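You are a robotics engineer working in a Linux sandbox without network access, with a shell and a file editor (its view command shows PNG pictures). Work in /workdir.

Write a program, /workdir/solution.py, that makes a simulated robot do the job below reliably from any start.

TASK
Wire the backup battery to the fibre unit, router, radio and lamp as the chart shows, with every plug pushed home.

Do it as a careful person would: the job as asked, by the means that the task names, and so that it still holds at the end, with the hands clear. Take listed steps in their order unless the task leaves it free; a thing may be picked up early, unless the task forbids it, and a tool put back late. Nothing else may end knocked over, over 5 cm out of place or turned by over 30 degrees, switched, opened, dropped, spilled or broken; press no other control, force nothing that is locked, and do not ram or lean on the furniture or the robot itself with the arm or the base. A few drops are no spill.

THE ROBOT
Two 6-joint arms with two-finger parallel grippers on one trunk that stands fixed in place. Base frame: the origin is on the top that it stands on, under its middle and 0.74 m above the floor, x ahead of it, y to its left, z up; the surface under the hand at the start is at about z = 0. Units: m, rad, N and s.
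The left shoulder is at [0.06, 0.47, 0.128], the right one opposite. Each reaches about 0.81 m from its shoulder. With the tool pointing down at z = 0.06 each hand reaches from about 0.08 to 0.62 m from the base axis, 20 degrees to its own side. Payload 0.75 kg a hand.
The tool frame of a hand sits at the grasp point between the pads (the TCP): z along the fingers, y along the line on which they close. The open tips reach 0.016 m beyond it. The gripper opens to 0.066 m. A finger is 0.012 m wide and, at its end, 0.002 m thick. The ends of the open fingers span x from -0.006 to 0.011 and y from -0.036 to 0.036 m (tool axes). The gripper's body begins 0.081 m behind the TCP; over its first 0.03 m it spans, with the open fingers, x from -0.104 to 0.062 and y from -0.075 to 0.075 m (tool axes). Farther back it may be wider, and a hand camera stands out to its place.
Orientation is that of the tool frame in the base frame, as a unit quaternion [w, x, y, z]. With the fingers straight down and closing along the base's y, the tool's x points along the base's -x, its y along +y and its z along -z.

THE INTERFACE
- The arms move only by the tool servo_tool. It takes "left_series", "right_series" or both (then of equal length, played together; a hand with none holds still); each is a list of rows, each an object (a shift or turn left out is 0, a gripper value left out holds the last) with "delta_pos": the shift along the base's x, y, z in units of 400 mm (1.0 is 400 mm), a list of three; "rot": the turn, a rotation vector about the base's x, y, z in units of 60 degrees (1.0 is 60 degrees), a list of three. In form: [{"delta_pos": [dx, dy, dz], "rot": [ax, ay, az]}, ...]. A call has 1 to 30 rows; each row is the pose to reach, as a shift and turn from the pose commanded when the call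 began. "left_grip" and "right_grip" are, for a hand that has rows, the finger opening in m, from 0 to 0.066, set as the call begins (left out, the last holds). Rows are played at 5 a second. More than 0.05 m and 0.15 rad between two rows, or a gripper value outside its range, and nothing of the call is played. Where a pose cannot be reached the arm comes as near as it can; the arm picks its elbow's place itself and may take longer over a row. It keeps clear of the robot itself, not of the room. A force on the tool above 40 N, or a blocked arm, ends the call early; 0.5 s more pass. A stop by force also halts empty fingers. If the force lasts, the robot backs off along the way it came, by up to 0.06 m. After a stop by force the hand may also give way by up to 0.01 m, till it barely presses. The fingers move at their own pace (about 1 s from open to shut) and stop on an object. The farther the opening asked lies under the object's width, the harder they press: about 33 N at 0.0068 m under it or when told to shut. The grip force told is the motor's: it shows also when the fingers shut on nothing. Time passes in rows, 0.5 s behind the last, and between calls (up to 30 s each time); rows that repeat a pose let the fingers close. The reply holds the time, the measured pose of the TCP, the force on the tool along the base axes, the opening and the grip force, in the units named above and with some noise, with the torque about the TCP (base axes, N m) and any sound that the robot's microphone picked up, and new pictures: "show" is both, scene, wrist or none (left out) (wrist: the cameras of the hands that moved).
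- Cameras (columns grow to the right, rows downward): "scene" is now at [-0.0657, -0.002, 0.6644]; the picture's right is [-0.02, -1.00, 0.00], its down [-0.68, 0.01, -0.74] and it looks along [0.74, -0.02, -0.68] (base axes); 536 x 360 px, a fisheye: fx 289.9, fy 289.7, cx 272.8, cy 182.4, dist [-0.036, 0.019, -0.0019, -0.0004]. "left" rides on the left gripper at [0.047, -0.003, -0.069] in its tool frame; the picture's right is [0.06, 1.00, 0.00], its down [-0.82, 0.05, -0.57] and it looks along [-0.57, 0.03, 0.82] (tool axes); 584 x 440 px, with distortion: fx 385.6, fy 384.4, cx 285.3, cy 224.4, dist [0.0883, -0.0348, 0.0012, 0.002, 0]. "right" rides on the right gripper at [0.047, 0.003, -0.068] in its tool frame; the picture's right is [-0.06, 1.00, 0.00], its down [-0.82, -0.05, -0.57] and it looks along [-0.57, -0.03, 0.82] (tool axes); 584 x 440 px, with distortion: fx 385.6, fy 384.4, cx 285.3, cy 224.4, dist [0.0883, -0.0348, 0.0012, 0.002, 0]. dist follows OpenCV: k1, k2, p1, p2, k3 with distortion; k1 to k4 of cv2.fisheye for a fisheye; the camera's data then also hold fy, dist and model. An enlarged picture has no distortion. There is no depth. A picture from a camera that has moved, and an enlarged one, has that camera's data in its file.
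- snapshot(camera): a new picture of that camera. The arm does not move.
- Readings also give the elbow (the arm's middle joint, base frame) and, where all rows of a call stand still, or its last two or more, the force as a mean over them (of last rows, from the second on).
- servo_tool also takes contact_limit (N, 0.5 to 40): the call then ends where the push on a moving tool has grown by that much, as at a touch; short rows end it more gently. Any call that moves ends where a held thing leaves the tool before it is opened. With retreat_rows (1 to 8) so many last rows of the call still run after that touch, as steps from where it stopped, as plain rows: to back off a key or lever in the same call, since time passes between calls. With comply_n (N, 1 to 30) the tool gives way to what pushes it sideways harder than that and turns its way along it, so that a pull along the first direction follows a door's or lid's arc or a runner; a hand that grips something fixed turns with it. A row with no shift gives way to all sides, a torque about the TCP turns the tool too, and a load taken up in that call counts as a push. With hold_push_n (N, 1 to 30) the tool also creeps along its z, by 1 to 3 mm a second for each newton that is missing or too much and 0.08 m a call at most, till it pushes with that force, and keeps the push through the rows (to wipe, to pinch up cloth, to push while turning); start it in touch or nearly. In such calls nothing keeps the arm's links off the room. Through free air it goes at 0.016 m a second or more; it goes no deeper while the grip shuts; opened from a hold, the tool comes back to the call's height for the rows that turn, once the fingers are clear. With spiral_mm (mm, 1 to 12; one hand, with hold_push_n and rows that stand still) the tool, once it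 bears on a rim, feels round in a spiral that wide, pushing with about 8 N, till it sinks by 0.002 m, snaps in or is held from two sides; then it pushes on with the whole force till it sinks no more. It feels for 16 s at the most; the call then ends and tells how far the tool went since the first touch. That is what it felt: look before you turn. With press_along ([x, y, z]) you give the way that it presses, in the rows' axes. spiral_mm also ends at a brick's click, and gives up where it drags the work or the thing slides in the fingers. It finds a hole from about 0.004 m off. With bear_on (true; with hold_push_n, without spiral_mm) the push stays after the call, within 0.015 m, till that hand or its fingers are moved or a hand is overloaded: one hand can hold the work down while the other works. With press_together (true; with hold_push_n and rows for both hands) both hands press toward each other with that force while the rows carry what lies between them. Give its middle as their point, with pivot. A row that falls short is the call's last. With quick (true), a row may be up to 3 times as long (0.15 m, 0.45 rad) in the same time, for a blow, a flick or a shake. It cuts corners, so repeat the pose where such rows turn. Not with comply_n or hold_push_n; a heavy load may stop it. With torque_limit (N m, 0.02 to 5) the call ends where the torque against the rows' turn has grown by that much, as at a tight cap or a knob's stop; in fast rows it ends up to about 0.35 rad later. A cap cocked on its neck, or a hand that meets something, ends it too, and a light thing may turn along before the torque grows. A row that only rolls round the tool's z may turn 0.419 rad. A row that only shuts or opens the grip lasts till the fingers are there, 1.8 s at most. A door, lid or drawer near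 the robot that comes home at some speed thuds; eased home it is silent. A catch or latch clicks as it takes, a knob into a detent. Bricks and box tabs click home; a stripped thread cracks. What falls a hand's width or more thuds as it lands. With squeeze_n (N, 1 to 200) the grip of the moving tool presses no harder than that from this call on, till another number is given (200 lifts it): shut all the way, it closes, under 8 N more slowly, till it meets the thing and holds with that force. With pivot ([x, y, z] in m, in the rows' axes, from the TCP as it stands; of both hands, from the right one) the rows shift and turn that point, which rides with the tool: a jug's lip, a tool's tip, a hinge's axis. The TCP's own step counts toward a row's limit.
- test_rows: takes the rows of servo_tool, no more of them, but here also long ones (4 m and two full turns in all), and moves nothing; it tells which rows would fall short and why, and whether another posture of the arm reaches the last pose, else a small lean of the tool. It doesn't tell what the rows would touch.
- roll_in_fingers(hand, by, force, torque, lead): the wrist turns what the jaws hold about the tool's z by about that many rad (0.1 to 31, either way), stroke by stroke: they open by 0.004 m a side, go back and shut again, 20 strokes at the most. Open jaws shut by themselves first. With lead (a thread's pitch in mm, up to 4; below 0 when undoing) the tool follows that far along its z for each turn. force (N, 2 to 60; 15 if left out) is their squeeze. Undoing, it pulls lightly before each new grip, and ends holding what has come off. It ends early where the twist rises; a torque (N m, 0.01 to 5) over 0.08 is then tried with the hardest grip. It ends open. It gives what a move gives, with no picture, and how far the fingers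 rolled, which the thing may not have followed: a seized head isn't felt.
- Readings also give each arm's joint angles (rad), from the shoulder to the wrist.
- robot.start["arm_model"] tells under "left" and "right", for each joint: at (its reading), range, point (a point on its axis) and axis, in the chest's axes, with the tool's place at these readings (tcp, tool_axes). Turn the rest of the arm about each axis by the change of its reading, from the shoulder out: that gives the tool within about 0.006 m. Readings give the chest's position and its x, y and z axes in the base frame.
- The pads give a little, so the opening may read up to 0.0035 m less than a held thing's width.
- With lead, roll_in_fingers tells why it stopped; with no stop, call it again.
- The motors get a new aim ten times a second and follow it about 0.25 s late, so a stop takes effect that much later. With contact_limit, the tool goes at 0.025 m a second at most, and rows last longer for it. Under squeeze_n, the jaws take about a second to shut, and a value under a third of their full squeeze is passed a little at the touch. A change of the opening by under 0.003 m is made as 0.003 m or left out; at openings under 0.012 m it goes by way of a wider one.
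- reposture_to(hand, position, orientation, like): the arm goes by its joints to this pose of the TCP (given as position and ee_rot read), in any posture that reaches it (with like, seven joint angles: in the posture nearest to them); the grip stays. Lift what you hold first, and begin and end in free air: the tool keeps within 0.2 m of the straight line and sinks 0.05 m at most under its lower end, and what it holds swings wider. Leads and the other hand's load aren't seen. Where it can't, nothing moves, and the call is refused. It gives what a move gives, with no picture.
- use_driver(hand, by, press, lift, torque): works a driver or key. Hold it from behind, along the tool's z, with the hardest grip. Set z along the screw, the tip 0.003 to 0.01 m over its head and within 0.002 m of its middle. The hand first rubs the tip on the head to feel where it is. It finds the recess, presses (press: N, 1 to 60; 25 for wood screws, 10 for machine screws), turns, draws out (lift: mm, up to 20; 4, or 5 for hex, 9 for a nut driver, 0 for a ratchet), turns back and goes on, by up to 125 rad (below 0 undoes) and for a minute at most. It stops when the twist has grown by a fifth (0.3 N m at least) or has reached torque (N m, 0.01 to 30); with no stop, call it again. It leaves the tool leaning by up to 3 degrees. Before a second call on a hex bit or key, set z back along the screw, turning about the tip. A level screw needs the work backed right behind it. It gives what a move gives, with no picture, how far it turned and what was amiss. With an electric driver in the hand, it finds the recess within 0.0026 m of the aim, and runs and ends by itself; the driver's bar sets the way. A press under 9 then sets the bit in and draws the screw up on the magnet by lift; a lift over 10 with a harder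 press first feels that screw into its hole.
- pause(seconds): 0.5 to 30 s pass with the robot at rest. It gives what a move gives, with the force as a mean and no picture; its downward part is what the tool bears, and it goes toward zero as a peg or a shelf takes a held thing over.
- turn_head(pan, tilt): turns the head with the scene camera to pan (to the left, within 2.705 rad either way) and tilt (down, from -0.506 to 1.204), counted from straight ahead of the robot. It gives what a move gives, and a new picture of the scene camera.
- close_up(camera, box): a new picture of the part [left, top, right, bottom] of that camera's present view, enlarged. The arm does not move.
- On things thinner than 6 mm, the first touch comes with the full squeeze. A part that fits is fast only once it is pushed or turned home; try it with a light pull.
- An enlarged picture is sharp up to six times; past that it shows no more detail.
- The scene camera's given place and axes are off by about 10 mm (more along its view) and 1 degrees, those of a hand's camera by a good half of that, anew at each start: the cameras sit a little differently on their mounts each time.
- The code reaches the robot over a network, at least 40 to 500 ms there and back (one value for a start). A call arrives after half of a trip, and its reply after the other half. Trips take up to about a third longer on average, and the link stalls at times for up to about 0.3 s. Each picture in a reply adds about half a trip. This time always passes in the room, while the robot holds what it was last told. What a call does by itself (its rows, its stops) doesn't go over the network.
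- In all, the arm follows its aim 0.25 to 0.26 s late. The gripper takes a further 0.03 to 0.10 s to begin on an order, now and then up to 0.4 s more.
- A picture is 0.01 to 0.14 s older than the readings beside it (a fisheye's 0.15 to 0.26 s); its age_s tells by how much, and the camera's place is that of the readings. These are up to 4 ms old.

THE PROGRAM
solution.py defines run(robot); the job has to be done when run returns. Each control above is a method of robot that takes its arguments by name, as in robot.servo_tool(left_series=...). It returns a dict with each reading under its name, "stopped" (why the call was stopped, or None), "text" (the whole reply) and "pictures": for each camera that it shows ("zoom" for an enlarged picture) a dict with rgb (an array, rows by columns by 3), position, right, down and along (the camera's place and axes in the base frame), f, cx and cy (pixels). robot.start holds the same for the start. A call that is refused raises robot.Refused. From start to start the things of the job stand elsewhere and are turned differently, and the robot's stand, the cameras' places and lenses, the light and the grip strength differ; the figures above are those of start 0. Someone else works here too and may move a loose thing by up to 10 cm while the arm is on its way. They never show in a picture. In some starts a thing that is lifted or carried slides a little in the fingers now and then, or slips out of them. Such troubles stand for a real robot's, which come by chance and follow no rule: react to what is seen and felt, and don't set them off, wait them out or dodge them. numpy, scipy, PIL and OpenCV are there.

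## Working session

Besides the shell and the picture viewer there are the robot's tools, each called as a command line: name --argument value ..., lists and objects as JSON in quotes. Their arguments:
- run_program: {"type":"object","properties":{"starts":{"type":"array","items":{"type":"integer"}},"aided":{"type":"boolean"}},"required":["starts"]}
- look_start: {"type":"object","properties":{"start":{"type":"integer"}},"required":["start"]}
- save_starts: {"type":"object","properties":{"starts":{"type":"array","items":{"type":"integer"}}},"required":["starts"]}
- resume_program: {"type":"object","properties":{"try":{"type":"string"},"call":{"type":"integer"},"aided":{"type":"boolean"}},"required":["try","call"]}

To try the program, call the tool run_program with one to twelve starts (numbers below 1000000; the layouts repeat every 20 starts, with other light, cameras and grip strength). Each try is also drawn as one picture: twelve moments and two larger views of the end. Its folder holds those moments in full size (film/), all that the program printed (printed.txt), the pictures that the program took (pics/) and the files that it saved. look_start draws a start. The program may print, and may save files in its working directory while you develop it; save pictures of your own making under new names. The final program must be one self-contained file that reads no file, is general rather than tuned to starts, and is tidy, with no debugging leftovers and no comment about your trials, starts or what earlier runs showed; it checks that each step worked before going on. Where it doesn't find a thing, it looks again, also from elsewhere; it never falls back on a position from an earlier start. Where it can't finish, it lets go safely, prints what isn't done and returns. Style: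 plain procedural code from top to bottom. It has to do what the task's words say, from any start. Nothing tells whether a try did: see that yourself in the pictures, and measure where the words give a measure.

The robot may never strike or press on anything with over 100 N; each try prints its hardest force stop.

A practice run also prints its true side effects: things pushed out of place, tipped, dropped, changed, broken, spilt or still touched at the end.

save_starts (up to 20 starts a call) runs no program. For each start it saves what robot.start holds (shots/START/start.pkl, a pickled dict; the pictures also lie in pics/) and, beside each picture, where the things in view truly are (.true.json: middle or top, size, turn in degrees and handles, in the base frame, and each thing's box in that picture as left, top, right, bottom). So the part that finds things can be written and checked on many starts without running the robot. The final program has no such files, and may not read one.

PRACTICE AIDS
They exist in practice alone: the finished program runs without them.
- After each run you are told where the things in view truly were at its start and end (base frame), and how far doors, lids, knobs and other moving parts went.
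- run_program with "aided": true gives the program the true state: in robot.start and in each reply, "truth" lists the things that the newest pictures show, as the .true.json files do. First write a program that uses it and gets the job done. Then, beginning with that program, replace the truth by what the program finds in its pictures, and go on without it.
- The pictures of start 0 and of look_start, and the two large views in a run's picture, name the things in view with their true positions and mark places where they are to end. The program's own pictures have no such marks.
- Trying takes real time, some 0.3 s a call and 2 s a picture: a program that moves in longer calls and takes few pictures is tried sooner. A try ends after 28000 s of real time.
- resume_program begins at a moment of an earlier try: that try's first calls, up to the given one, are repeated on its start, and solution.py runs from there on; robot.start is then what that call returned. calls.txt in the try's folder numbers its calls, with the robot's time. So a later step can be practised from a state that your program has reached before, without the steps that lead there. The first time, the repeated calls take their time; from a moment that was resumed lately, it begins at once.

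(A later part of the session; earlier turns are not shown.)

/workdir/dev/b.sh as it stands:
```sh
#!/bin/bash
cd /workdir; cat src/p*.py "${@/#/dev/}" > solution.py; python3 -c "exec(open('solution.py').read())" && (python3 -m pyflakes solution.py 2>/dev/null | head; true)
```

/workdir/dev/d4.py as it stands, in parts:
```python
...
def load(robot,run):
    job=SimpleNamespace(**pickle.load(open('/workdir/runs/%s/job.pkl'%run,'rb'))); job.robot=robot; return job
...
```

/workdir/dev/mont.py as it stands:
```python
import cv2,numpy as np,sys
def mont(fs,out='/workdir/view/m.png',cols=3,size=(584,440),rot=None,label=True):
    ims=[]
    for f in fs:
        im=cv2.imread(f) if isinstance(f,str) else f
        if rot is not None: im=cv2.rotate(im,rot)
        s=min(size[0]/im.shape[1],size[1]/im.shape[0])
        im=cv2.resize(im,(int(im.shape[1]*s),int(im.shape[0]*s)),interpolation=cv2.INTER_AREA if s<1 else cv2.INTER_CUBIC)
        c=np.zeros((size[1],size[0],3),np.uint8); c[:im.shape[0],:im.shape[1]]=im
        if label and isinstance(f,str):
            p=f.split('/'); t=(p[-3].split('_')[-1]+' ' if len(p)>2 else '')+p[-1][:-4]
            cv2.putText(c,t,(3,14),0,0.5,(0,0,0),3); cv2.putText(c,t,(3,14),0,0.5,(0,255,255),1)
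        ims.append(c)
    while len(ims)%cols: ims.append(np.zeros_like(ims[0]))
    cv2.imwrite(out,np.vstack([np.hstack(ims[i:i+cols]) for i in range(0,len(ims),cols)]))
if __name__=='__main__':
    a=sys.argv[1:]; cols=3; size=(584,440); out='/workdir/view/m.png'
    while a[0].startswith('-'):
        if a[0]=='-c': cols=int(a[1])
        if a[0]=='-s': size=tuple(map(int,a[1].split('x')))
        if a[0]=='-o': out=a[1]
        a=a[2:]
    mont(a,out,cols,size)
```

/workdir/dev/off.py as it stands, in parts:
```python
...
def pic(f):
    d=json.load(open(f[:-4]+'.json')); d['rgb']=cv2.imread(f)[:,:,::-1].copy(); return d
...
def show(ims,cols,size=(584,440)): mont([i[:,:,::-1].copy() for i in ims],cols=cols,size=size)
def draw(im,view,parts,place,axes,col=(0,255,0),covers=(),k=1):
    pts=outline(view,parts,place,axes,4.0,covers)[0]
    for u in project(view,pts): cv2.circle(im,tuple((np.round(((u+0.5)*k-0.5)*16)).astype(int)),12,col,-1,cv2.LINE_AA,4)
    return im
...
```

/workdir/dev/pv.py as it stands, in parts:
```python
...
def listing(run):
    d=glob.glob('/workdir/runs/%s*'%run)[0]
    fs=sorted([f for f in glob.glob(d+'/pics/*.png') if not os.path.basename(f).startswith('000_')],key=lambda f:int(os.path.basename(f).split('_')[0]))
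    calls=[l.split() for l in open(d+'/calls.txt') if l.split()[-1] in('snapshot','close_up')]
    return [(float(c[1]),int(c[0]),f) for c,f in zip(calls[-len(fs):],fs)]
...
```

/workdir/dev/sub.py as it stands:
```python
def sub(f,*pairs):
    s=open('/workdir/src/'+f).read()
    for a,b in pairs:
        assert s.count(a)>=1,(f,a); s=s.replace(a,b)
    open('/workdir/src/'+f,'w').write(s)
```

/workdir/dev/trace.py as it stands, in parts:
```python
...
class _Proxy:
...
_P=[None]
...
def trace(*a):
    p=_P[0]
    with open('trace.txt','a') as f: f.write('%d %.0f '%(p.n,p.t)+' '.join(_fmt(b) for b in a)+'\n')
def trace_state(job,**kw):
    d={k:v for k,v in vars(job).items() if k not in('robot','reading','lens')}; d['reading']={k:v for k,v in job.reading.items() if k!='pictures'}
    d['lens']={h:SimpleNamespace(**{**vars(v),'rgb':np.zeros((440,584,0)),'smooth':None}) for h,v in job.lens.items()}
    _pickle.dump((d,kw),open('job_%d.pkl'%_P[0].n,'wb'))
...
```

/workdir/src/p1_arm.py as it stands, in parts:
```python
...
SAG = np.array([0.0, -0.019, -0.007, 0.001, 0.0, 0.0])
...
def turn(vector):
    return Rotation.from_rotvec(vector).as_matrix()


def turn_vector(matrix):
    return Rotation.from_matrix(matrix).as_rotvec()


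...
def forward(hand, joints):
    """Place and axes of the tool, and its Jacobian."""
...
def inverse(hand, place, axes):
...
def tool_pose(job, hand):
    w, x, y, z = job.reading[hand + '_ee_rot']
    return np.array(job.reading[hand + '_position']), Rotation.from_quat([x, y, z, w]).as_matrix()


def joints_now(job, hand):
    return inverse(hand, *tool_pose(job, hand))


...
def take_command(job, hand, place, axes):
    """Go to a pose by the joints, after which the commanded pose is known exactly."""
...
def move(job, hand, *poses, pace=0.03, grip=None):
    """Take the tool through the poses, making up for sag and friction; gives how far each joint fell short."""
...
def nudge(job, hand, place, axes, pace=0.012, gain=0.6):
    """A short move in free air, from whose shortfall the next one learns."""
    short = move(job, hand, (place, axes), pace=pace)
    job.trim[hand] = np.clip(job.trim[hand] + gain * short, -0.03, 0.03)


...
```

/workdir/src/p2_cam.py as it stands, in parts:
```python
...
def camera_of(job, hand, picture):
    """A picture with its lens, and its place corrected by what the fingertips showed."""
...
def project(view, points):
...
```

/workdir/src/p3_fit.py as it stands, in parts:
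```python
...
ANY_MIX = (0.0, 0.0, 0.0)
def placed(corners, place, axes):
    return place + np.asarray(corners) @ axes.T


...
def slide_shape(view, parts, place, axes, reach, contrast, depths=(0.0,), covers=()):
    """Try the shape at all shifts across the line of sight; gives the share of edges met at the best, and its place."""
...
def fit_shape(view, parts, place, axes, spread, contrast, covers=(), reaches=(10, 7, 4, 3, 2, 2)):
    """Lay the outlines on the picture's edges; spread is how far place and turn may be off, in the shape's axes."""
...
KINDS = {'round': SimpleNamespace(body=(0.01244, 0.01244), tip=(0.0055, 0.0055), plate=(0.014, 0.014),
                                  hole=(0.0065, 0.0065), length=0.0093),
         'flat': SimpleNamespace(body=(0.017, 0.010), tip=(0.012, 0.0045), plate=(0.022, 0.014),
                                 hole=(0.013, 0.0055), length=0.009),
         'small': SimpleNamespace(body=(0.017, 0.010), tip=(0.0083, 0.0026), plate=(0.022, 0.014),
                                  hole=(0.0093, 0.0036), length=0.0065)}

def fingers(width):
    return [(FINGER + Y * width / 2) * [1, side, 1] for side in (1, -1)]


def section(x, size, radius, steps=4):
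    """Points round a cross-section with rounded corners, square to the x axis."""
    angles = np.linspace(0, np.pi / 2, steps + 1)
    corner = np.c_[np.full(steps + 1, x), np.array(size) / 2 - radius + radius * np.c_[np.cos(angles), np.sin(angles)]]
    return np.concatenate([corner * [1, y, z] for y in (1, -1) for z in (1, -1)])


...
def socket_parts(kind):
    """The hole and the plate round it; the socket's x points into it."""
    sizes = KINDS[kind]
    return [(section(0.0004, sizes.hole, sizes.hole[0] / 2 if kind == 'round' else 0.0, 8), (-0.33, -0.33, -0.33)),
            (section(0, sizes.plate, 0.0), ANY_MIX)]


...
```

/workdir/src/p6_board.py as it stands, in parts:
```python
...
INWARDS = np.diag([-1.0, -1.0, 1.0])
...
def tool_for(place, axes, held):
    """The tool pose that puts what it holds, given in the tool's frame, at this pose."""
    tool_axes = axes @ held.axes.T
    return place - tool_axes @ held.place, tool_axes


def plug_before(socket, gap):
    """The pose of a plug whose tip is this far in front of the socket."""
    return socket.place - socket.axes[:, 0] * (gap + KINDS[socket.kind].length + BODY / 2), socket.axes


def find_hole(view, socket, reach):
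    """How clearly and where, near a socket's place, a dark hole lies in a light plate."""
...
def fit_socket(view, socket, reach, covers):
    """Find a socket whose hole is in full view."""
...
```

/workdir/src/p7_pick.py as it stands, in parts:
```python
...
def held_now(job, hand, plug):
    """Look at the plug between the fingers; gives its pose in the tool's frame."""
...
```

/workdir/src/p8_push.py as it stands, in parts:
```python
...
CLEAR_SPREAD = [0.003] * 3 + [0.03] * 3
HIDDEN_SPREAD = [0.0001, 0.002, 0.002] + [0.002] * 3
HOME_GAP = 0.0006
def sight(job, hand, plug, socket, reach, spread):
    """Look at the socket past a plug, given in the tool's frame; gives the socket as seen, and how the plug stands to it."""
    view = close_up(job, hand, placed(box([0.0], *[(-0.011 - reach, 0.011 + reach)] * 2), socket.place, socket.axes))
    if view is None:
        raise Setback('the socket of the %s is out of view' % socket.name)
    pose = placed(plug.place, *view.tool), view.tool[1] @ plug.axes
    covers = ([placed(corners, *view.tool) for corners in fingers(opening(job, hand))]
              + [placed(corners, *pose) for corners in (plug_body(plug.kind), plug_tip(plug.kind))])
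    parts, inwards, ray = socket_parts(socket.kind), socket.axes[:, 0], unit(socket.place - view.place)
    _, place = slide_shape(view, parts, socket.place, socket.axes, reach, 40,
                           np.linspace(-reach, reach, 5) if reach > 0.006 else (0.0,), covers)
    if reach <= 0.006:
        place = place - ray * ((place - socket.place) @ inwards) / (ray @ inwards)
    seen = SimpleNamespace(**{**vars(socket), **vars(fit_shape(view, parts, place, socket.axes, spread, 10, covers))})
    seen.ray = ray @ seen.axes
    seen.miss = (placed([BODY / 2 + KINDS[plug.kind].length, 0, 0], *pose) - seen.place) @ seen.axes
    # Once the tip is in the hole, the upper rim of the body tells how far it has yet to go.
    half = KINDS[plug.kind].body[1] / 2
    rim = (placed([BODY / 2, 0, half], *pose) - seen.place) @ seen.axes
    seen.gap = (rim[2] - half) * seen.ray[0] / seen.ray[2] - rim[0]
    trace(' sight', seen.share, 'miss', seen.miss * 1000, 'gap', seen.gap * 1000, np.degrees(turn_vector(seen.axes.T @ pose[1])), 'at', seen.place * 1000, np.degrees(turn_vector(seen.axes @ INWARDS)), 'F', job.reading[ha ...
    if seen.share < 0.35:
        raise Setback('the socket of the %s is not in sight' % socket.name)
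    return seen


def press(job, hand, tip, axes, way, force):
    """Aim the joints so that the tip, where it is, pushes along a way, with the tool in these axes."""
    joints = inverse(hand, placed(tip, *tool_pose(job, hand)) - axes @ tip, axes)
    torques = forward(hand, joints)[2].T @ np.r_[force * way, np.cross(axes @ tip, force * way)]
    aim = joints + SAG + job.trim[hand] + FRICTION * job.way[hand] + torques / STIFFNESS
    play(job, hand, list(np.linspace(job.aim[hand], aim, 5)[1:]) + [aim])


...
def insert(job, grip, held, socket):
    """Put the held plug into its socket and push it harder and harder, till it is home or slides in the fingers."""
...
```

```bash
cd /workdir; python3 -c "
import pickle
from types import SimpleNamespace
d=pickle.load(open('runs/023_start0/job.pkl','rb'))
print(type(d)); 
d=d if isinstance(d,dict) else vars(d)
for k,v in d.items(): print(k, str(v)[:600])
"; cat dev/d4.py; python3 dev/pv.py 024 -c 3 -s 584x440 278.1 280.4 325.8 338.2 348.8 356.6
```

```text
<class 'dict'>
aim {'left': array([ 0.02777064,  0.0023704 ,  1.59695646, -0.        ,  1.54226579,
       -1.36849277]), 'right': array([ 0.31261772,  0.17500713,  1.95743772,  0.02501333,  1.31504147,
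       -2.8557847 ])}
way {'left': array([-1., -1., -1., -1.,  1.,  1.]), 'right': array([ 1., -1.,  1., -1.,  1.,  1.])}
trim {'left': array([0., 0., 0., 0., 0., 0.]), 'right': array([ 0.00010976,  0.01016506, -0.00122924, -0.00146209,  0.00373739,
       -0.00049379])}
mount {'left': namespace(place=array([ 0.04702168, -0.00336535, -0.06776951]), axes=array([[ 0.06074717, -0.81842876, -0.57138791],
       [ 0.9981523 ,  0.04904539,  0.0358684 ],
       [-0.00133178, -0.57251106,  0.81989591]]), error=array([-0.00105547, -0.00211115, -0.00642266])), 'right': namespace(place=array([ 0.04709616,  0.00336582, -0.06836281]), axes=array([[-5.93078080e-02, -8.17937795e-01, -5.72241511e-01],
       [ 9.98239650e-01, -4.88428306e-02, -3.36448998e-02],
       [-4.30459989e-04, -5.73229571e-01,  8.19394700e-01]]), error=array([ 0.00461687,  0.00280173, -0.00675769]))}
lens {'left': namespace(rgb=array([[[ 31,  29,  26],
        [ 28,  28,  25],
        [ 31,  28,  27],
        ...,
        [121, 114,  89],
        [127, 119,  95],
        [134, 127, 101]],

       [[ 29,  30,  24],
        [ 30,  29,  26],
        [ 33,  31,  29],
        ...,
        [136, 128, 103],
        [138, 128, 101],
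        [137, 128, 102]],

       [[ 26,  28,  25],
        [ 30,  30,  27],
        [ 33,  32,  29],
        ...,
        [146, 137, 113],
        [149, 138, 113],
        [149, 138, 113]],

       ...,

       [[ 31,  31,  28],
        [ 29,  29,  27],
        [ 27,  28, 
clicked False
busy right
board namespace(place=array([ 0.31842105, -0.02343061,  0.        ]), axes=array([[ 9.99999990e-01,  1.43276483e-04,  0.00000000e+00],
       [-1.43276483e-04,  9.99999990e-01,  0.00000000e+00],
       [ 0.00000000e+00,  0.00000000e+00,  1.00000000e+00]]))
sockets {'USB A': namespace(name='USB A', kind='flat', axes=array([[-1.,  0.,  0.],
       [ 0., -1.,  0.],
       [ 0.,  0.,  1.]]), across=0.025, place=array([0.31895372, 0.00723759, 0.03866791]), stances=[namespace(hand='left', facing=180, pitch=18, roll=0), namespace(hand='left', facing=180, pitch=14, roll=0), namespace(hand='left', facing=180, pitch=11, roll=0), namespace(hand='right', facing=180, pitch=11, roll=0)]), 'USB B': namespace(name='USB B', kind='flat', axes=array([[-1.,  0.,  0.],
       [ 0., -1.,  0.],
       [ 0.,  0.,  1.]]), across=0.075, place=array([0.31575715, 0.04761334, 0.038
held namespace(colour='yellow', kind='round', place=array([-9.88110263e-04,  7.66159342e-05,  1.33995514e-02]), axes=array([[-9.42910741e-01, -4.39710493e-03, -3.33016516e-01],
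       [-4.64082362e-03,  9.99989229e-01, -6.35858318e-05],
       [ 3.33013209e-01,  1.48551515e-03, -9.42920991e-01]]), share=np.float64(0.9291253360737762), tip=array([-2.29579305e-02, -3.15152562e-05,  2.11587592e-02]))
seen namespace(name='fibre unit', kind='round', axes=array([[-0.99956877,  0.02161319, -0.01987816],
       [-0.02284046, -0.99770517,  0.06373931],
       [-0.01845493,  0.06416585,  0.99776859]]), across=-0.346, place=array([ 0.31692929, -0.37354019,  0.04227414]), stances=[namespace(hand='right', facing=180, pitch=18, roll=0), namespace(hand='right', facing=180, pitch=14, roll=0), namespace(hand='right', facing=180, pitch=22, roll=0), namespace(hand='right', facing=180, pitch=11, roll=0), namespace(hand='right', facing=180, pitch=26, roll=0), namespace(hand='right', facing=180, pitch=8, roll=0),
hand right
reading {'stopped': None, 'text': "time_s: 170.3\nleft_position: [0.4193, 0.4604, 0.2144]\nleft_ee_rot: [-0.006, 0.643, 0.766, -0.004]\nleft_contact_force: [0.1, 0.5, -0.1]\nleft_mean force: [0.14, -0.01, -0.34]\nleft_moment: [0.0, -0.01, -0.01]\nleft_opening: 0.0451\nleft_grasp_force: 0.0\nleft_joint angles: [0.028, 0.01, 0.0, 1.604, -0.002, 1.541, -1.37]\nleft_elbow: [0.1231, 0.468, 0.4269]\nright_position: [0.3478, -0.3719, 0.0554]\nright_ee_rot: [0.035, 0.987, 0.007, -0.158]\nright_contact_force: [9.5, 2.3, -3.5]\nright_mean force: [9.7, 2.64, -3.34]\nright_moment: [0.13, -0.2, -0.05]\nright_openi
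import pickle
def save(job,**kw):
    d={k:v for k,v in vars(job).items() if k not in('robot','reading')}; d['reading']={k:v for k,v in job.reading.items() if k!='pictures'}
    d.update(kw); pickle.dump(d,open('job.pkl','wb'))
def load(robot,run):
    job=SimpleNamespace(**pickle.load(open('/workdir/runs/%s/job.pkl'%run,'rb'))); job.robot=robot; return job
def run(robot):
    job=load(robot,'022_start0'); hand=job.hand; held=job.held; socket=job.sockets['fibre unit']
    held=held_now(job,hand,held)
    move(job,hand,tool_for(*plug_before(socket,0.035),held),pace=0.005)
    held,seen=approach(job,hand,held,socket)
    save(job,held=held,seen=seen,hand=hand)
    place,axes=tool_for(*plug_before(seen,-0.006),held)
    move(job,hand,(place,axes),pace=0.002)
    trace('in',(tool_pose(job,hand)[0]-place)@seen.axes*1000,job.reading['text'][-200:])
    held=held_now(job,hand,held); sight(job,hand,held,seen,0.003,NEAR_SPREAD)
    for F in (6,10,15,20,25,30):
        short=press(job,hand,held,axes,seen.axes[:,0],F)
        trace('press',F,(tool_pose(job,hand)[0]-place)@seen.axes*1000,np.degrees(short),job.clicked)
        held=held_now(job,hand,held); sight(job,hand,held,seen,0.003,NEAR_SPREAD)
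    press(job,hand,held,axes,seen.axes[:,0],0)
    held=held_now(job,hand,held); sight(job,hand,held,seen,0.003,NEAR_SPREAD)
    let_go(job,hand)
    close_up(job,hand,placed(box((-0.03,0),*[(-0.016,0.016)]*2),seen.place,seen.axes))
```

View /workdir/view/m.png

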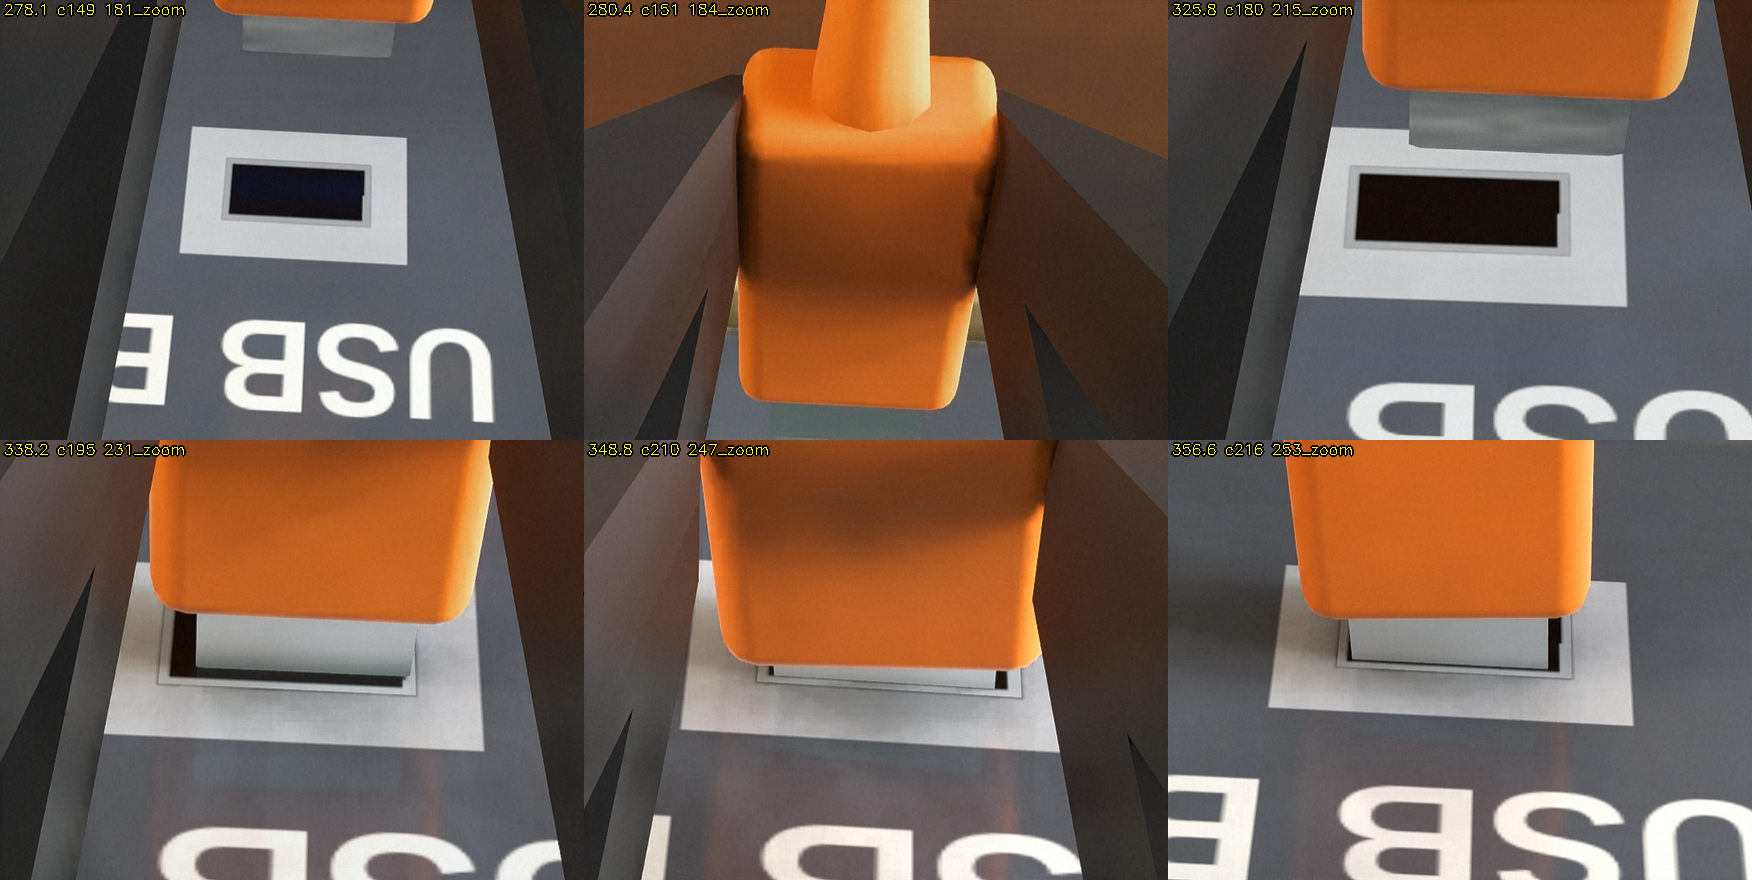

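```bash
cd /workdir; cat > dev/t17.py <<'EOF'
exec(open('/workdir/dev/off.py').read())
d=pickle.load(open('/workdir/runs/023_start0/job.pkl','rb'))
job=SimpleNamespace(**d)
KINDS['round'].hole=(0.00625,0.0061); KINDS['flat'].hole=(0.01305,0.0054); KINDS['small'].hole=(0.00945,0.0034)
def socket_parts(kind):
    sizes = KINDS[kind]
    return [(section(-0.0004, sizes.hole, sizes.hole[1] / 2 if kind == 'round' else 0.0, 8), (-0.33, -0.33, -0.33)),
            (section(0, sizes.plate, 0.0), ANY_MIX)]
L=listing('024')
ims=[]
for name,hand,t0,t1 in (('USB B','left',278,278.2),('USB B','left',323.1,323.3),('12 V','right',1550,1575),('router','right',1650,1690),('USB A','right',1150,1170)):
    s=job.sockets[name]
    for t,c,f in L:
        if not t0<=t<=t1 or 'zoom' not in f: continue
        v=camera_of(job,hand,pic(f))
        px=project(v,s.place)
        if np.abs(px-[292,220]).max()>150: continue
        sc,pl=find_hole(v,s,0.006)
        if sc<0.4: continue
        cov=[placed(c_,*v.tool) for c_ in fingers(0.0159 if s.kind=='flat' else 0.011)]
        parts=socket_parts(s.kind)
        _,pl=slide_shape(v,parts,pl,s.axes,0.0015,40,np.linspace(-0.005,0.005,11),cov)
        a=fit_shape(v,parts,pl,s.axes,[0.003]*3+[0.1]*3,10,cov,(8,6,4,3,2,2))
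        b=fit_shape(v,parts[1:],a.place,a.axes,[0.003]*3+[0.1]*3,10,cov,(4,3,2,2))
        print(name,t,c,'%.2f'%sc,'both %.2f'%a.share,a.place*1000,np.degrees(turn_vector(a.axes@INWARDS)),'plate %.2f'%b.share,b.place*1000,np.degrees(turn_vector(b.axes@INWARDS)))
        ims.append(draw(v.rgb.copy(),v,parts,b.place,b.axes,covers=cov))
show(ims[:12],4,(438,330))
EOF
python3 dev/t17.py
```

```text
USB B 278.1 149 0.83 both 0.97 [313.998  47.4    37.348] [-0.079 -4.612  0.405] plate 1.00 [313.934  47.402  37.313] [-0.172 -4.648  0.588]
USB B 323.2 177 0.86 both 0.96 [314.904  47.199  37.327] [-0.048 -4.174  0.563] plate 1.00 [314.947  47.202  37.358] [-0.035 -4.108  0.545]
12 V 1565.0 825 0.84 both 0.98 [319.999 -44.142  39.389] [-3.035 -1.412 -0.323] plate 1.00 [320.04  -44.15   39.409] [-3.002 -1.363 -0.389]
12 V 1567.3 828 0.83 both 0.95 [320.156 -43.839  39.993] [-2.892 -1.418 -0.302] plate 1.00 [320.156 -43.839  39.991] [-2.893 -1.367 -0.275]
12 V 1569.2 830 0.78 both 0.68 [318.552 -44.     39.131] [-2.954 -2.82  -0.064] plate 0.74 [318.556 -44.     39.125] [-2.956 -2.918 -0.116]
12 V 1570.9 832 0.82 both 0.68 [320.084 -44.041  40.526] [-2.781 -1.159 -0.349] plate 0.69 [320.107 -44.044  40.523] [-2.818 -1.372 -0.322]
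router 1659.1 891 0.84 both 0.96 [ 318.267 -227.387   40.275] [-3.408 -1.154  0.757] plate 1.00 [ 318.231 -227.385   40.256] [-3.412 -1.191  0.779]
router 1661.5 894 0.86 both 0.87 [ 318.459 -226.972   40.831] [-3.307 -1.383  0.757] plate 0.93 [ 318.454 -226.973   40.829] [-3.308 -1.396  0.747]
router 1663.4 896 0.86 both 0.79 [ 318.632 -227.022   41.02 ] [-3.225 -1.419  0.775] plate 0.82 [ 318.631 -227.023   41.02 ] [-3.247 -1.377  0.872]
router 1669.5 904 0.67 both 0.74 [ 318.282 -226.768   41.079] [-3.223 -1.385  0.983] plate 0.79 [ 318.273 -226.77    41.073] [-3.226 -1.39   0.992]
router 1677.3 913 0.86 both 0.88 [ 320.704 -226.849   42.451] [-3.163  0.434  0.634] plate 0.92 [ 320.547 -226.843   42.359] [-3.164  0.364  0.632]
router 1679.0 915 0.85 both 0.72 [ 318.752 -226.959   40.959] [-3.251 -1.372  0.736] plate 0.75 [ 318.746 -226.958   40.954] [-3.27  -1.383  0.846]
router 1680.8 917 0.77 both 0.65 [ 320.478 -226.764   42.469] [-3.077  0.355  0.652] plate 0.67 [ 320.467 -226.765   42.458] [-3.025  0.327  0.513]
USB A 1158.7 584 0.87 both 0.99 [317.528   6.936  38.58 ] [-2.878 -3.444 -0.005] plate 1.00 [317.495   6.939  38.556] [-2.816 -3.419 -0.085]
USB A 1161.0 587 0.86 both 0.87 [322.215   6.222  43.358] [-2.039  0.112 -0.94 ] plate 0.97 [321.764   6.311  42.977] [-2.095 -0.231 -0.858]
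USB A 1162.9 589 0.85 both 0.85 [317.527   6.837  39.646] [-2.66  -3.23  -0.047] plate 0.81 [317.535   6.827  39.654] [-2.624 -3.159 -0.094]
USB A 1164.6 591 0.84 both 0.86 [317.095   7.147  39.583] [-2.232 -1.22  -0.552] plate 0.75 [317.994   6.962  40.212] [-2.595 -2.748 -0.106]
USB A 1166.1 593 0.83 both 0.76 [317.179   6.904  39.708] [-2.148 -0.709 -0.526] plate 0.92 [315.658   7.233  38.286] [-2.333 -1.775 -0.373]
```

View /workdir/view/m.png

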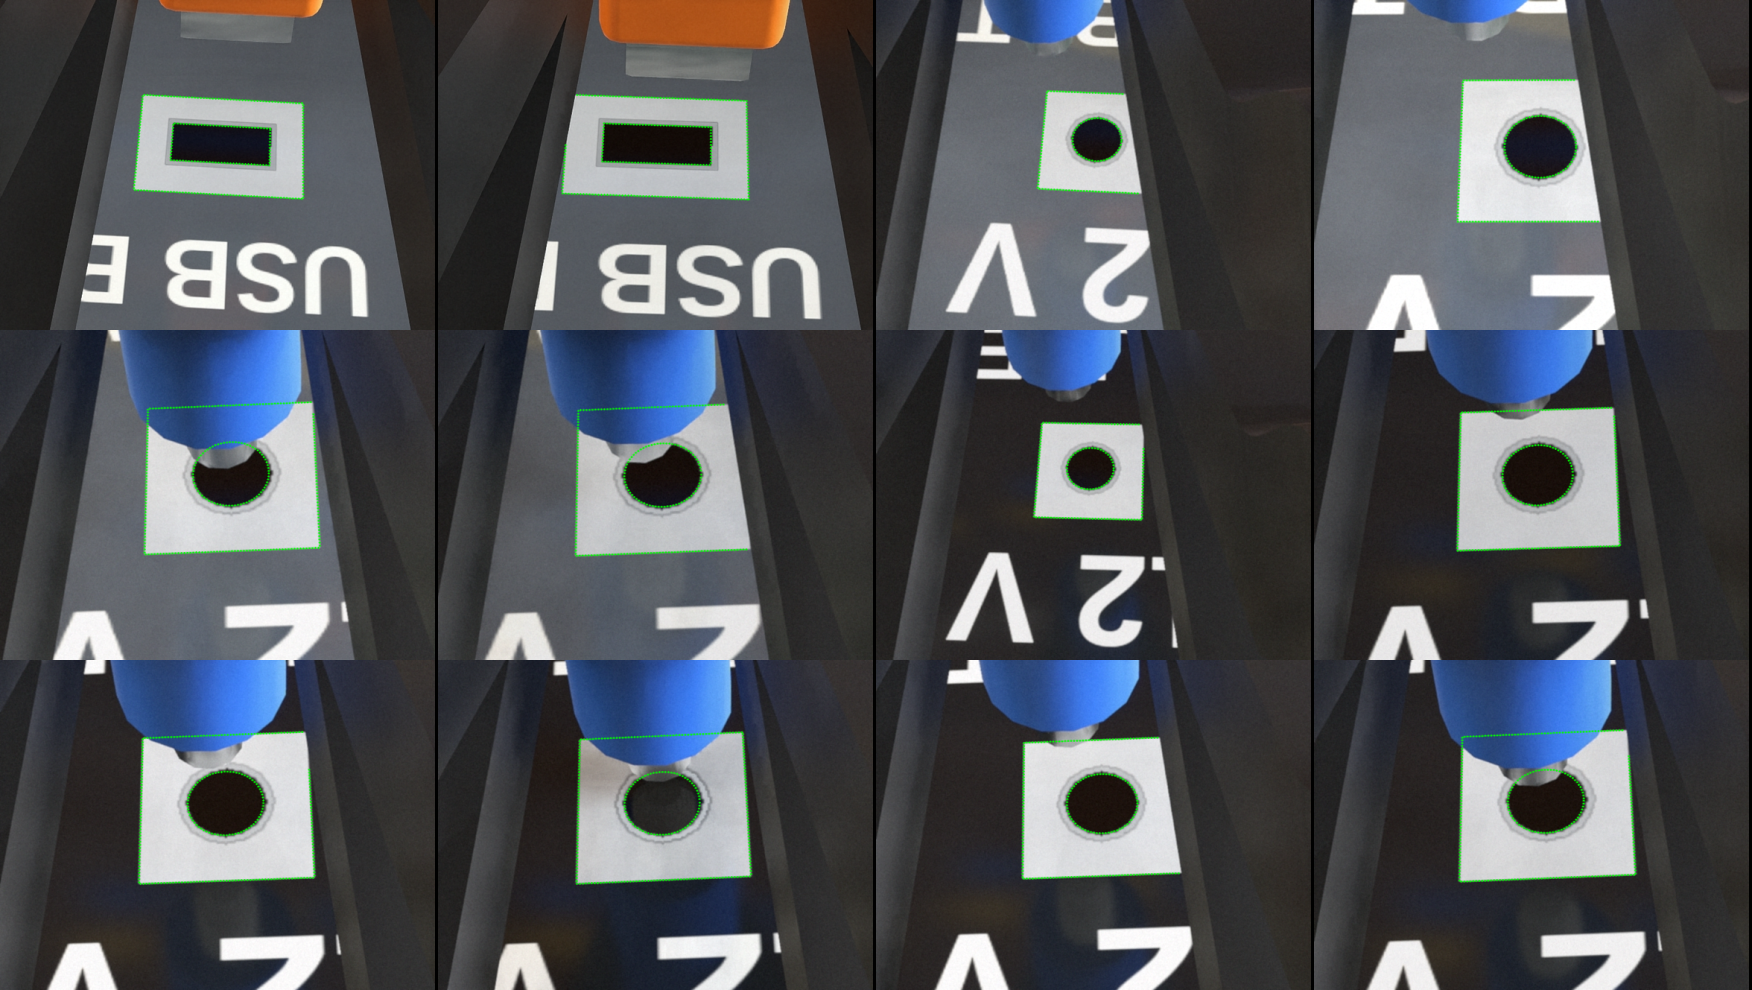

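```bash
cd /workdir; python3 - <<'EOF'
import sys; sys.path.insert(0,'dev')
from sub import sub
sub('p3_fit.py',("hole=(0.0065, 0.0065)","hole=(0.00625, 0.0061)"),("hole=(0.013, 0.0055)","hole=(0.01305, 0.0054)"),("hole=(0.0093, 0.0036)","hole=(0.00945, 0.0034)"),
 ("section(0.0004, sizes.hole, sizes.hole[0] / 2 if","section(-0.0004, sizes.hole, sizes.hole[1] / 2 if"))
sub('p8_push.py',("""    _, place = slide_shape(view, parts, socket.place, socket.axes, reach, 40,
                           np.linspace(-reach, reach, 5) if reach > 0.006 else (0.0,), covers)
    if reach <= 0.006:
        place = place - ray * ((place - socket.place) @ inwards) / (ray @ inwards)
    seen = SimpleNamespace(**{**vars(socket), **vars(fit_shape(view, parts, place, socket.axes, spread, 10, covers))})
""","""    if spread is CLEAR_SPREAD:
        fit = fit_socket(view, socket, reach, covers)
    else:
        _, place = slide_shape(view, parts, socket.place, socket.axes, reach, 40, covers=covers)
        place = place - ray * ((place - socket.place) @ inwards) / (ray @ inwards)
        fit = fit_shape(view, parts, place, socket.axes, spread, 10, covers)
    seen = SimpleNamespace(**{**vars(socket), **vars(fit)})
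"""),("HIDDEN_SPREAD = [0.0001, 0.002, 0.002] + [0.002] * 3","HIDDEN_SPREAD = [0.00001, 0.002, 0.002] + [0.0002] * 3"))
EOF
cat > dev/e10.py <<'EOF'
def old_job(robot,n):
    d=_pickle.load(open('/workdir/runs/023_start0/job.pkl','rb'))
    _P[0]=_Proxy(robot,n); job=SimpleNamespace(**d); job.robot=_P[0]
    for s in job.sockets.values(): s.filled=False
    job.reading=job.robot.pause(seconds=0.5); job.holding='loose'
    return job
def step(job,hand,held,seen,gap,spread=None,reach=0.004,gain=0.9):
    target=tool_for(*plug_before(seen,gap),held); q0=joints_now(job,hand)
    nudge(job,hand,*target,pace=0.003,gain=gain)
    q=joints_now(job,hand); want=inverse(hand,*target)
    tip=(placed(held.tip,*tool_pose(job,hand))-seen.place)@seen.axes
    trace('step',gap*1000,'tip',tip*1000,'want dq',(want-q0)*1000,'short',(want-q)*1000,'way',job.way[hand])
    return sight(job,hand,held,seen,reach,spread or HIDDEN_SPREAD)
def run(robot):
    job=old_job(robot,151); hand='left'; job.busy=hand; socket=job.sockets['USB B']
    place,axes=tool_pose(job,hand)
    job.trim[hand]=np.zeros(6)
    take_command(job,hand,place+[0.02,0,0.008],axes)
    held=SimpleNamespace(colour='orange',kind='flat',place=np.array([-2.457,0.15,13.8])/1000,axes=turn(np.radians([-1.32,15.45,-0.97]))@np.diag([-1,1,-1.]))
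    held=held_now(job,hand,held)
    for rep in range(2):
        move(job,hand,tool_for(*plug_before(socket,0.036),held),pace=0.005)
        seen=step(job,hand,held,socket,0.028,CLEAR_SPREAD,0.012)
        socket=seen=step(job,hand,held,seen,0.022,CLEAR_SPREAD,0.005)
        for gap in (0.017,0.012,0.008,0.005,0.002):
            seen=step(job,hand,held,seen,gap)
    trace_state(job,held=held,seen=seen)
    place,axes=tool_for(*plug_before(seen,-0.004),held)
    move(job,hand,(place,axes),pace=0.002)
    held=held_now(job,hand,held); now=sight(job,hand,held,seen,0.003,HIDDEN_SPREAD)
    trace_state(job,held=held,seen=seen,axes=axes)
    first=held
    for F in (4,7,10,13,16,19):
        press(job,hand,held.tip,axes,seen.axes[:,0],F)
        trace('press',F,(tool_pose(job,hand)[0]-place)@seen.axes*1000)
        held=held_now(job,hand,held); now=sight(job,hand,held,seen,0.003,HIDDEN_SPREAD)
        if now.gap<0.0006 or (held.place-first.place)@held.axes[:,0]<-0.003: break
    press(job,hand,held.tip,axes,seen.axes[:,0],1)
    held=held_now(job,hand,held); now=sight(job,hand,held,seen,0.003,HIDDEN_SPREAD)
    trace_state(job,held=held,seen=seen,axes=axes)
EOF
dev/b.sh trace.py e10.py
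```

```text
(no output)
```

resume_program --try "024_start0" --call 151

```text
start 0: the program crashed; ended at 325 s after 49 calls; force stops 1, the hardest at 40 N; side effects: bk orange lead a is still touched; picture: runs/025_start0/film.png
truly, at the start (base frame, m): yellow lead middle [0.447, -0.094, 0.003]; yellow round plug middle [0.478, 0.149, 0.006], turned 7.0 degrees; yellow round plug middle [0.386, -0.333, 0.006], turned 170.0 degrees; blue lead middle [0.4, -0.004, 0.004]; blue round plug middle [0.407, 0.242, 0.006], turned 3.0 degrees; blue round plug middle [0.424, -0.248, 0.006], turned -162.0 degrees; white lead middle [0.516, -0.017, 0.003]; white flat plug middle [0.485, -0.26, 0.005], turned 173.0 degrees; white small flat plug middle [0.548, 0.226, 0.005], turned -7.0 degrees; orange lead middle [0.457, 0.096, 0.003]; orange flat plug middle [0.377, -0.128, 0.005], turned 148.0 degrees
truly, at the end (base frame, m): yellow lead middle [0.479, -0.287, 0.004]; yellow round plug middle [0.464, -0.051, 0.006], turned -13.0 degrees; yellow round plug middle [0.52, -0.525, 0.006], turned -180.0 degrees; blue lead middle [0.454, -0.289, 0.003]; blue round plug middle [0.44, -0.044, 0.007], turned 8.0 degrees; blue round plug middle [0.43, -0.528, 0.006], turned 162.0 degrees; white lead middle [0.446, 0.147, 0.009]; white flat plug middle [0.471, -0.096, 0.007], turned -156.0 degrees; white small flat plug middle [0.431, 0.39, 0.005], turned 13.0 degrees; orange lead middle [0.462, 0.217, 0.01]; orange flat plug middle [0.338, 0.056, 0.043], turned 91.0 degrees
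Traceback (most recent call last):
  File "solution.py", line 1300, in run
    press(job,hand,held.tip,axes,seen.axes[:,0],F)
    ~~~~~^^^^^^^^^^^^^^^^^^^^^^^^^^^^^^^^^^^^^^^^^
  File "solution.py", line 999, in press
    play(job, hand, list(np.linspace(job.aim[hand], aim, 5)[1:]) + [aim])
    ~~~~^^^^^^^^^^^^^^^^^^^^^^^^^^^^^^^^^^^^^^^^^^^^^^^^^^^^^^^^^^^^^^^^^
  File "solution.py", line 154, in play
    raise Setback('the %s arm stopped: %s' % (hand, job.reading['stopped']))
<run_path>.Setback: the left arm stopped: stopped in row 5 (left hand): the force on the tool passed its limit at 40 N (the readings are from after the stop); the commanded pose is now the measured one
```

```bash
cd /workdir; cut -c1-220 runs/025_start0/trace.txt; ls runs/025_start0; python3 - <<'EOF'
import sys; exec(open('/workdir/dev/off.py').read())
S=np.loadtxt('/workdir/runs/025_start0/servo.txt')
T=[];D=[]
for r in S:
    if r[2]: continue
    hand='left' if r[1]>0 else 'right'
    aim,q,F=r[3:9],r[9:15],r[15:21]
    J=forward(hand,q)[2]; tau=-J.T@F
    print(int(r[0]),'d',(aim-q-SAG)*1000,'tau',tau,'F',F[:3])
    T.append(tau);D.append(aim-q)
T=np.array(T);D=np.array(D)
for j in range(6):
    A=np.c_[D[:,j],np.ones(len(D))]; c,res,_,_=np.linalg.lstsq(A,T[:,j],rcond=None); print(j,c,'zero at',-c[1]/c[0],'rms',np.std(A@c-T[:,j]))
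EOF
```

```text
154 283 held 0.9526 [-2.507 0.1807 13.9] [-24.69 0.6689 19.97] [-1.392 15.32 -1.044] 0.016
156 286 step 28 tip [-28.01 -1.134 -2.57] want dq [9.005 -37.96 64.12 4.327 -32.71 5.373] short [1.808 -1.302 -7.128 -0.8991 4.435 2.874] way [1 -1 1 1 -1 1]
157 286  hole 0.8329
157 286  sight 0.9744 miss [-29.4 -0.3658 -3.822] gap 48.9 [-0.5141 -5.295 -0.7363] at [314 47.01 37.34] [-0.2602 -4.795 0.7221] F [14.2 -16.1 -1.2]
158 288 step 22 tip [-21.34 0.8489 -0.005] want dq [35.05 -91.16 136.6 -54.57 -113.5 39.41] short [-2.53 -0.6342 1.326 1.494 -0.050 -6.019] way [1 -1 1 -1 -1 1]
159 288  hole 0.8653
159 288  sight 0.9538 miss [-21.19 1.481 -0.5505] gap 30.91 [-0.4186 0.38 0.2281] at [314 47.17 38.58] [-0.45 -4.156 0.58] F [11.5 -13.4 -0.8]
160 290 step 17 tip [-17.36 0.1588 -0.135] want dq [0.6075 -9.931 18.76 12.24 -3.591 -7.996] short [-1.469 -3.191 6.054 4.499 -4.257 -2.789] way [1 -1 1 1 -1 -1]
161 290  sight 0.9503 miss [-17.21 1.017 0.2308] gap 25.89 [-0.2872 -0.1084 -0.1131] at [314 47.24 38.54] [-0.4482 -4.154 0.5808] F [11.7 -14.8 -1.5]
162 292 step 12 tip [-12.23 -0.4904 0.7571] want dq [5.737 -16.37 31.69 5.586 -17.55 2.467] short [3.396 4.392 -6.179 -5.97 3.73 2.316] way [1 -1 1 1 -1 1]
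163 292  sight 0.923 miss [-12.33 0.3644 1.046] gap 19.97 [0.2032 -0.5544 0.1018] at [314 47.33 38.78] [-0.4427 -4.158 0.5847] F [11.2 -13.1 -1.4]
164 294 step 8 tip [-8.461 -0.1002 -0.4709] want dq [9.238 -6.19 13.41 -5.184 -5.979 6.795] short [0.6515 -4.045 5.579 0.4708 -4.309 1.987] way [1 -1 1 -1 -1 1]
165 294  sight 0.9482 miss [-8.495 0.884 -0.2185] gap 17.91 [-0.2127 -0.3344 -0.1882] at [314 47.44 38.96] [-0.4416 -4.157 0.5853] F [10.1 -13.8 -1.7]
166 295 step 5 tip [-5.391 -0.017 -0.1341] want dq [4.998 -11.98 20.22 1.136 -11.53 5.251] short [0.429 -3.708 6.077 0.4465 -5.084 1.661] way [1 -1 1 -1 -1 1]
167 295  sight 0.9541 miss [-5.352 0.6893 0.1395] gap 14.25 [-0.2216 -0.3024 -0.1816] at [314 47.27 39] [-0.4427 -4.151 0.5845] F [10.8 -14.9 -1.2]
168 297 step 2 tip [-2.79 -0.3711 0.4152] want dq [5.071 -10.38 18.93 1.232 -11.8 5.237] short [0.5874 0.9974 0.3804 2.402 -0.033 1.924] way [1 -1 1 -1 -1 1]
169 297  sight 0.9615 miss [-2.394 0.369 0.6766] gap 10.55 [-0.1158 -0.1571 -0.1895] at [314 47.27 39.36] [-0.4429 -4.147 0.584] F [10 -14.2 -1.2]
171 301 step 28 tip [-27.13 0.1221 -0.4854] want dq [7.923 -20.82 40.12 -0.5977 -17.26 9.136] short [-1.769 1.148 -3.851 0.6264 2.832 2.288] way [1 -1 1 -1 -1 1]
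172 301  hole 0.8595
172 301  sight 0.9741 miss [-27.02 0.995 0.3347] gap 35.6 [-0.1116 -0.4128 -0.3363] at [314.3 47.24 38.16] [-0.417 -4.322 0.6677] F [12.5 -15.1 -0.7]
173 303 step 22 tip [-23.1 -0.1099 -0.492] want dq [7.167 -16.98 31.79 -0.4142 -17.4 10.34] short [2.008 -2.822 3.774 -0.2039 -1.136 -0.7883] way [1 -1 1 -1 -1 1]
174 303  hole 0.868
174 303  sight 0.9518 miss [-23.14 0.3586 -0.171] gap 32.47 [-0.014 -0.1434 0.3147] at [314.2 47.26 38.28] [-0.3467 -4.207 0.5221] F [11.8 -14.7 -1.5]
175 305 step 17 tip [-16.47 -0.7052 -0.1721] want dq [9.252 -13.65 25.22 1.229 -10.04 2.542] short [0.2166 6.76 -12.79 -0.1094 8.628 -3.811] way [1 -1 1 -1 -1 1]
176 305  sight 0.9488 miss [-16.34 0.2568 -0.2783] gap 25.81 [-0.046 -0.1464 0.2986] at [314.2 47.38 38.6] [-0.3484 -4.201 0.521] F [11.5 -14.7 -0.6]
177 307 step 12 tip [-11.44 0.5508 0.316] want dq [7.368 -7.04 12.8 1.057 -3.985 1.458] short [-1.787 4.747 -6.89 0.448 7.492 -0.2326] way [1 -1 1 -1 -1 1]
178 307  sight 0.9392 miss [-11.23 1.291 0.098] gap 20.1 [0.054 -0.021 -0.085] at [314.1 47.27 39.11] [-0.3511 -4.191 0.5193] F [10.7 -14.3 -1.3]
179 308 step 8 tip [-8.402 0.1672 0.3921] want dq [4.242 -5.48 11.17 1.503 -1.015 4.463] short [-0.1496 -5.748 11.46 1.301 -10.39 -0.555] way [1 -1 1 -1 -1 1]
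180 308  sight 0.9336 miss [-8.276 0.9252 0.7267] gap 16.35 [-0.3411 -0.3273 -0.14] at [314.1 47.37 38.97] [-0.3524 -4.186 0.5189] F [12.1 -14.1 -1.4]
181 310 step 5 tip [-3.489 1.148 0.4867] want dq [4.16 -13.33 26.59 2.043 -18.42 2.531] short [-1.555 3.384 -5.273 -5.299 5.266 -1.365] way [1 -1 1 1 -1 1]
182 310  sight 0.9516 miss [-3.424 1.945 0.5435] gap 11.81 [0.1752 -0.3658 0.019] at [314.1 47.49 39.28] [-0.352 -4.183 0.5182] F [10.5 -13 -1.7]
183 312 step 2 tip [-2.285 -0.4986 -0.1233] want dq [2.814 -4.575 8.995 -4.591 -1.544 1.951] short [1.646 -0.1196 -0.5716 -1.196 -0.8352 -1.318] way [1 -1 1 -1 -1 1]
184 312  sight 0.9424 miss [-2.425 -0.055 0.2197] gap 11.22 [-0.1317 -0.2917 0.065] at [314.1 47.57 39.48] [-0.354 -4.178 0.5172] F [10.3 -13.9 -1]
186 314 held 0.9535 [-2.45 0.1326 13.8] [-24.61 0.5258 19.95] [-0.9222 15.51 -0.8659] 0.016
187 314  sight 0.9251 miss [0.7917 -0.8905 0.011] gap 8.17 [-0.8788 0.086 -0.355] at [314.1 47.35 39.34] [-0.3589 -4.173 0.514] F [10.5 -13.3 -2.9]
188 316 press 4 [-2.826 -1.42 -0.212]
189 316 held 0.9569 [-2.439 0.1438 13.8] [-24.6 0.5538 19.96] [-0.9712 15.53 -0.9016] 0.016
190 316  sight 0.8987 miss [1.254 -0.968 -0.1251] gap 7.83 [-0.6873 0.2626 -0.107] at [314 47.35 39.77] [-0.3581 -4.174 0.5138] F [15.4 -15.4 -3.3]
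191 318 press 7 [-2.833 -1.319 -0.1128]
192 318 held 0.9566 [-2.444 0.1686 13.83] [-24.6 0.5776 19.99] [-0.9246 15.55 -0.9053] 0.016
193 318  sight 0.8991 miss [1.289 -0.958 -0.1138] gap 7.756 [-0.6163 0.346 -0.010] at [314.1 47.15 39.53] [-0.3582 -4.175 0.5136] F [17 -13.8 -5.3]
194 320 press 10 [-2.839 -1.218 -0.014]
195 320 held 0.9539 [-2.435 0.1793 13.85] [-24.58 0.62 20.04] [-0.9288 15.64 -0.9842] 0.016
196 320  sight 0.9218 miss [1.005 -0.9422 0.089] gap 7.759 [-0.6304 0.4266 0.2293] at [314.1 46.96 39.27] [-0.3604 -4.173 0.5131] F [20.5 -15.5 -4.3]
197 323 press 13 [-2.755 -1.318 0.1937]
198 323 held 0.9563 [-2.354 0.2369 13.91] [-24.46 0.8201 20.24] [-1.042 15.99 -1.326] 0.016
199 323  sight 0.907 miss [1.162 -0.8649 -0.027] gap 7.661 [-0.6879 0.736 0.9056] at [314.1 46.76 39.44] [-0.3599 -4.174 0.5132] F [23.1 -13.4 -4.9]
calls.txt
film
film.png
job_184.pkl
job_187.pkl
pics
printed.txt
servo.txt
solution.py
trace.txt
155 d [-3.7   6.27  1.69  5.66 -2.   -2.31] tau [-1.185 -1.845 -4.114 -0.046 -3.261 -0.03 ] F [-12.8  13.   -1.2]
156 d [  3.81 -16.3   -0.13   2.1    1.43   4.88] tau [0.868 0.859 4.445 0.082 4.006 0.021] F [ 14.2 -16.1  -1.2]
158 d [  1.1  -16.8    1.91  -2.32   0.94  -1.43] tau [ 0.795  0.669  3.968  0.029  3.292 -0.012] F [ 11.5 -13.4  -0.8]
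160 d [ -0.12 -19.93   7.84   8.04  -3.31  -7.62] tau [ 0.474  0.355  4.074  0.049  3.511 -0.009] F [ 11.7 -14.8  -1.5]
162 d [  3.43 -15.22   1.05   1.61   0.85  -1.02] tau [0.789 0.31  3.795 0.17  3.203 0.034] F [ 11.2 -13.1  -1.4]
164 d [  3.73 -19.71   7.24  -3.31  -3.83   0.73] tau [ 0.246  0.233  3.777 -0.223  3.251 -0.003] F [ 10.1 -13.8  -1.7]
166 d [  4.1  -23.01  12.77  -2.91  -8.49   2.2 ] tau [ 0.308  0.51   4.205 -0.259  3.429 -0.053] F [ 10.8 -14.9  -1.2]
168 d [  4.65 -21.64  12.54  -0.56  -8.01   3.95] tau [ 0.168  0.416  3.964 -0.192  3.21  -0.026] F [ 10.  -14.2  -1.2]
170 d [-2.7  11.49 -8.13 -2.97  4.74  1.06] tau [ 0.    -1.281 -3.726  0.194 -2.881 -0.012] F [-9.6 12.7 -0.7]
171 d [  2.81 -20.59   8.65  -0.18  -5.18   6.05] tau [ 0.584  0.81   4.334 -0.097  3.629  0.002] F [ 12.5 -15.1  -0.7]
173 d [  5.   -23.53  12.81  -0.44  -6.6    5.03] tau [0.431 0.372 4.034 0.037 3.522 0.014] F [ 11.8 -14.7  -1.5]
175 d [  5.02 -16.49  -0.36  -0.53   2.14   1.3 ] tau [ 0.388  0.833  4.33  -0.036  3.462  0.028] F [ 11.5 -14.7  -0.6]
177 d [  3.2  -12.42  -5.97  -0.08   8.77   1.45] tau [ 0.307  0.403  3.977 -0.106  3.324 -0.016] F [ 10.7 -14.3  -1.3]
179 d [  3.24 -18.64   6.19   1.18  -2.36   0.91] tau [0.978 0.406 4.131 0.175 3.467 0.001] F [ 12.1 -14.1  -1.4]
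181 d [  1.7  -14.69  -0.23   1.76   3.94  -0.4 ] tau [ 0.693  0.119  3.644  0.139  3.104 -0.009] F [ 10.5 -13.   -1.7]
183 d [  3.5  -15.14  -0.28  -4.91   2.58  -1.57] tau [ 0.35   0.538  4.021 -0.186  3.204  0.016] F [ 10.3 -13.9  -1. ]
185 d [  7.49 -21.44  11.06   1.5   -6.44  -0.47] tau [ 0.659 -0.453  3.452  0.005  3.18  -0.006] F [ 10.5 -13.3  -2.9]
188 d [ 24.13 -10.92   5.73  13.22  12.69  -7.07] tau [ 2.194 -0.211  4.685  0.715  4.227 -0.08 ] F [ 15.4 -15.4  -3.3]
191 d [42.75 -6.18  7.05 20.31 25.42 -7.89] tau [ 3.419 -1.07   4.258  1.285  4.415 -0.166] F [ 17.  -13.8  -5.3]
194 d [ 61.65  -4.41  12.96  26.68  31.01 -10.93] tau [ 4.387 -0.259  5.487  1.48   5.123 -0.115] F [ 20.5 -15.5  -4.3]
197 d [ 80.17  -0.84  15.79  34.42  39.28 -16.36] tau [ 6.141 -0.295  5.577  2.223  5.414 -0.156] F [ 23.1 -13.4  -4.9]
0 [72.923  0.21 ] zero at -0.0028745027198853372 rms 0.3648476583593069
1 [-60.816  -1.899] zero at -0.031229100758639956 rms 0.42210866309397105
2 [184.103   3.767] zero at -0.020458739129285086 rms 2.1375291006232606
3 [58.861 -0.075] zero at 0.0012799693035124066 rms 0.17353683689370472
4 [54.489  2.812] zero at -0.051613350793317435 rms 1.9589540788240007
5 [ 7.727 -0.017] zero at 0.002147158994762985 rms 0.03481629720567431
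```

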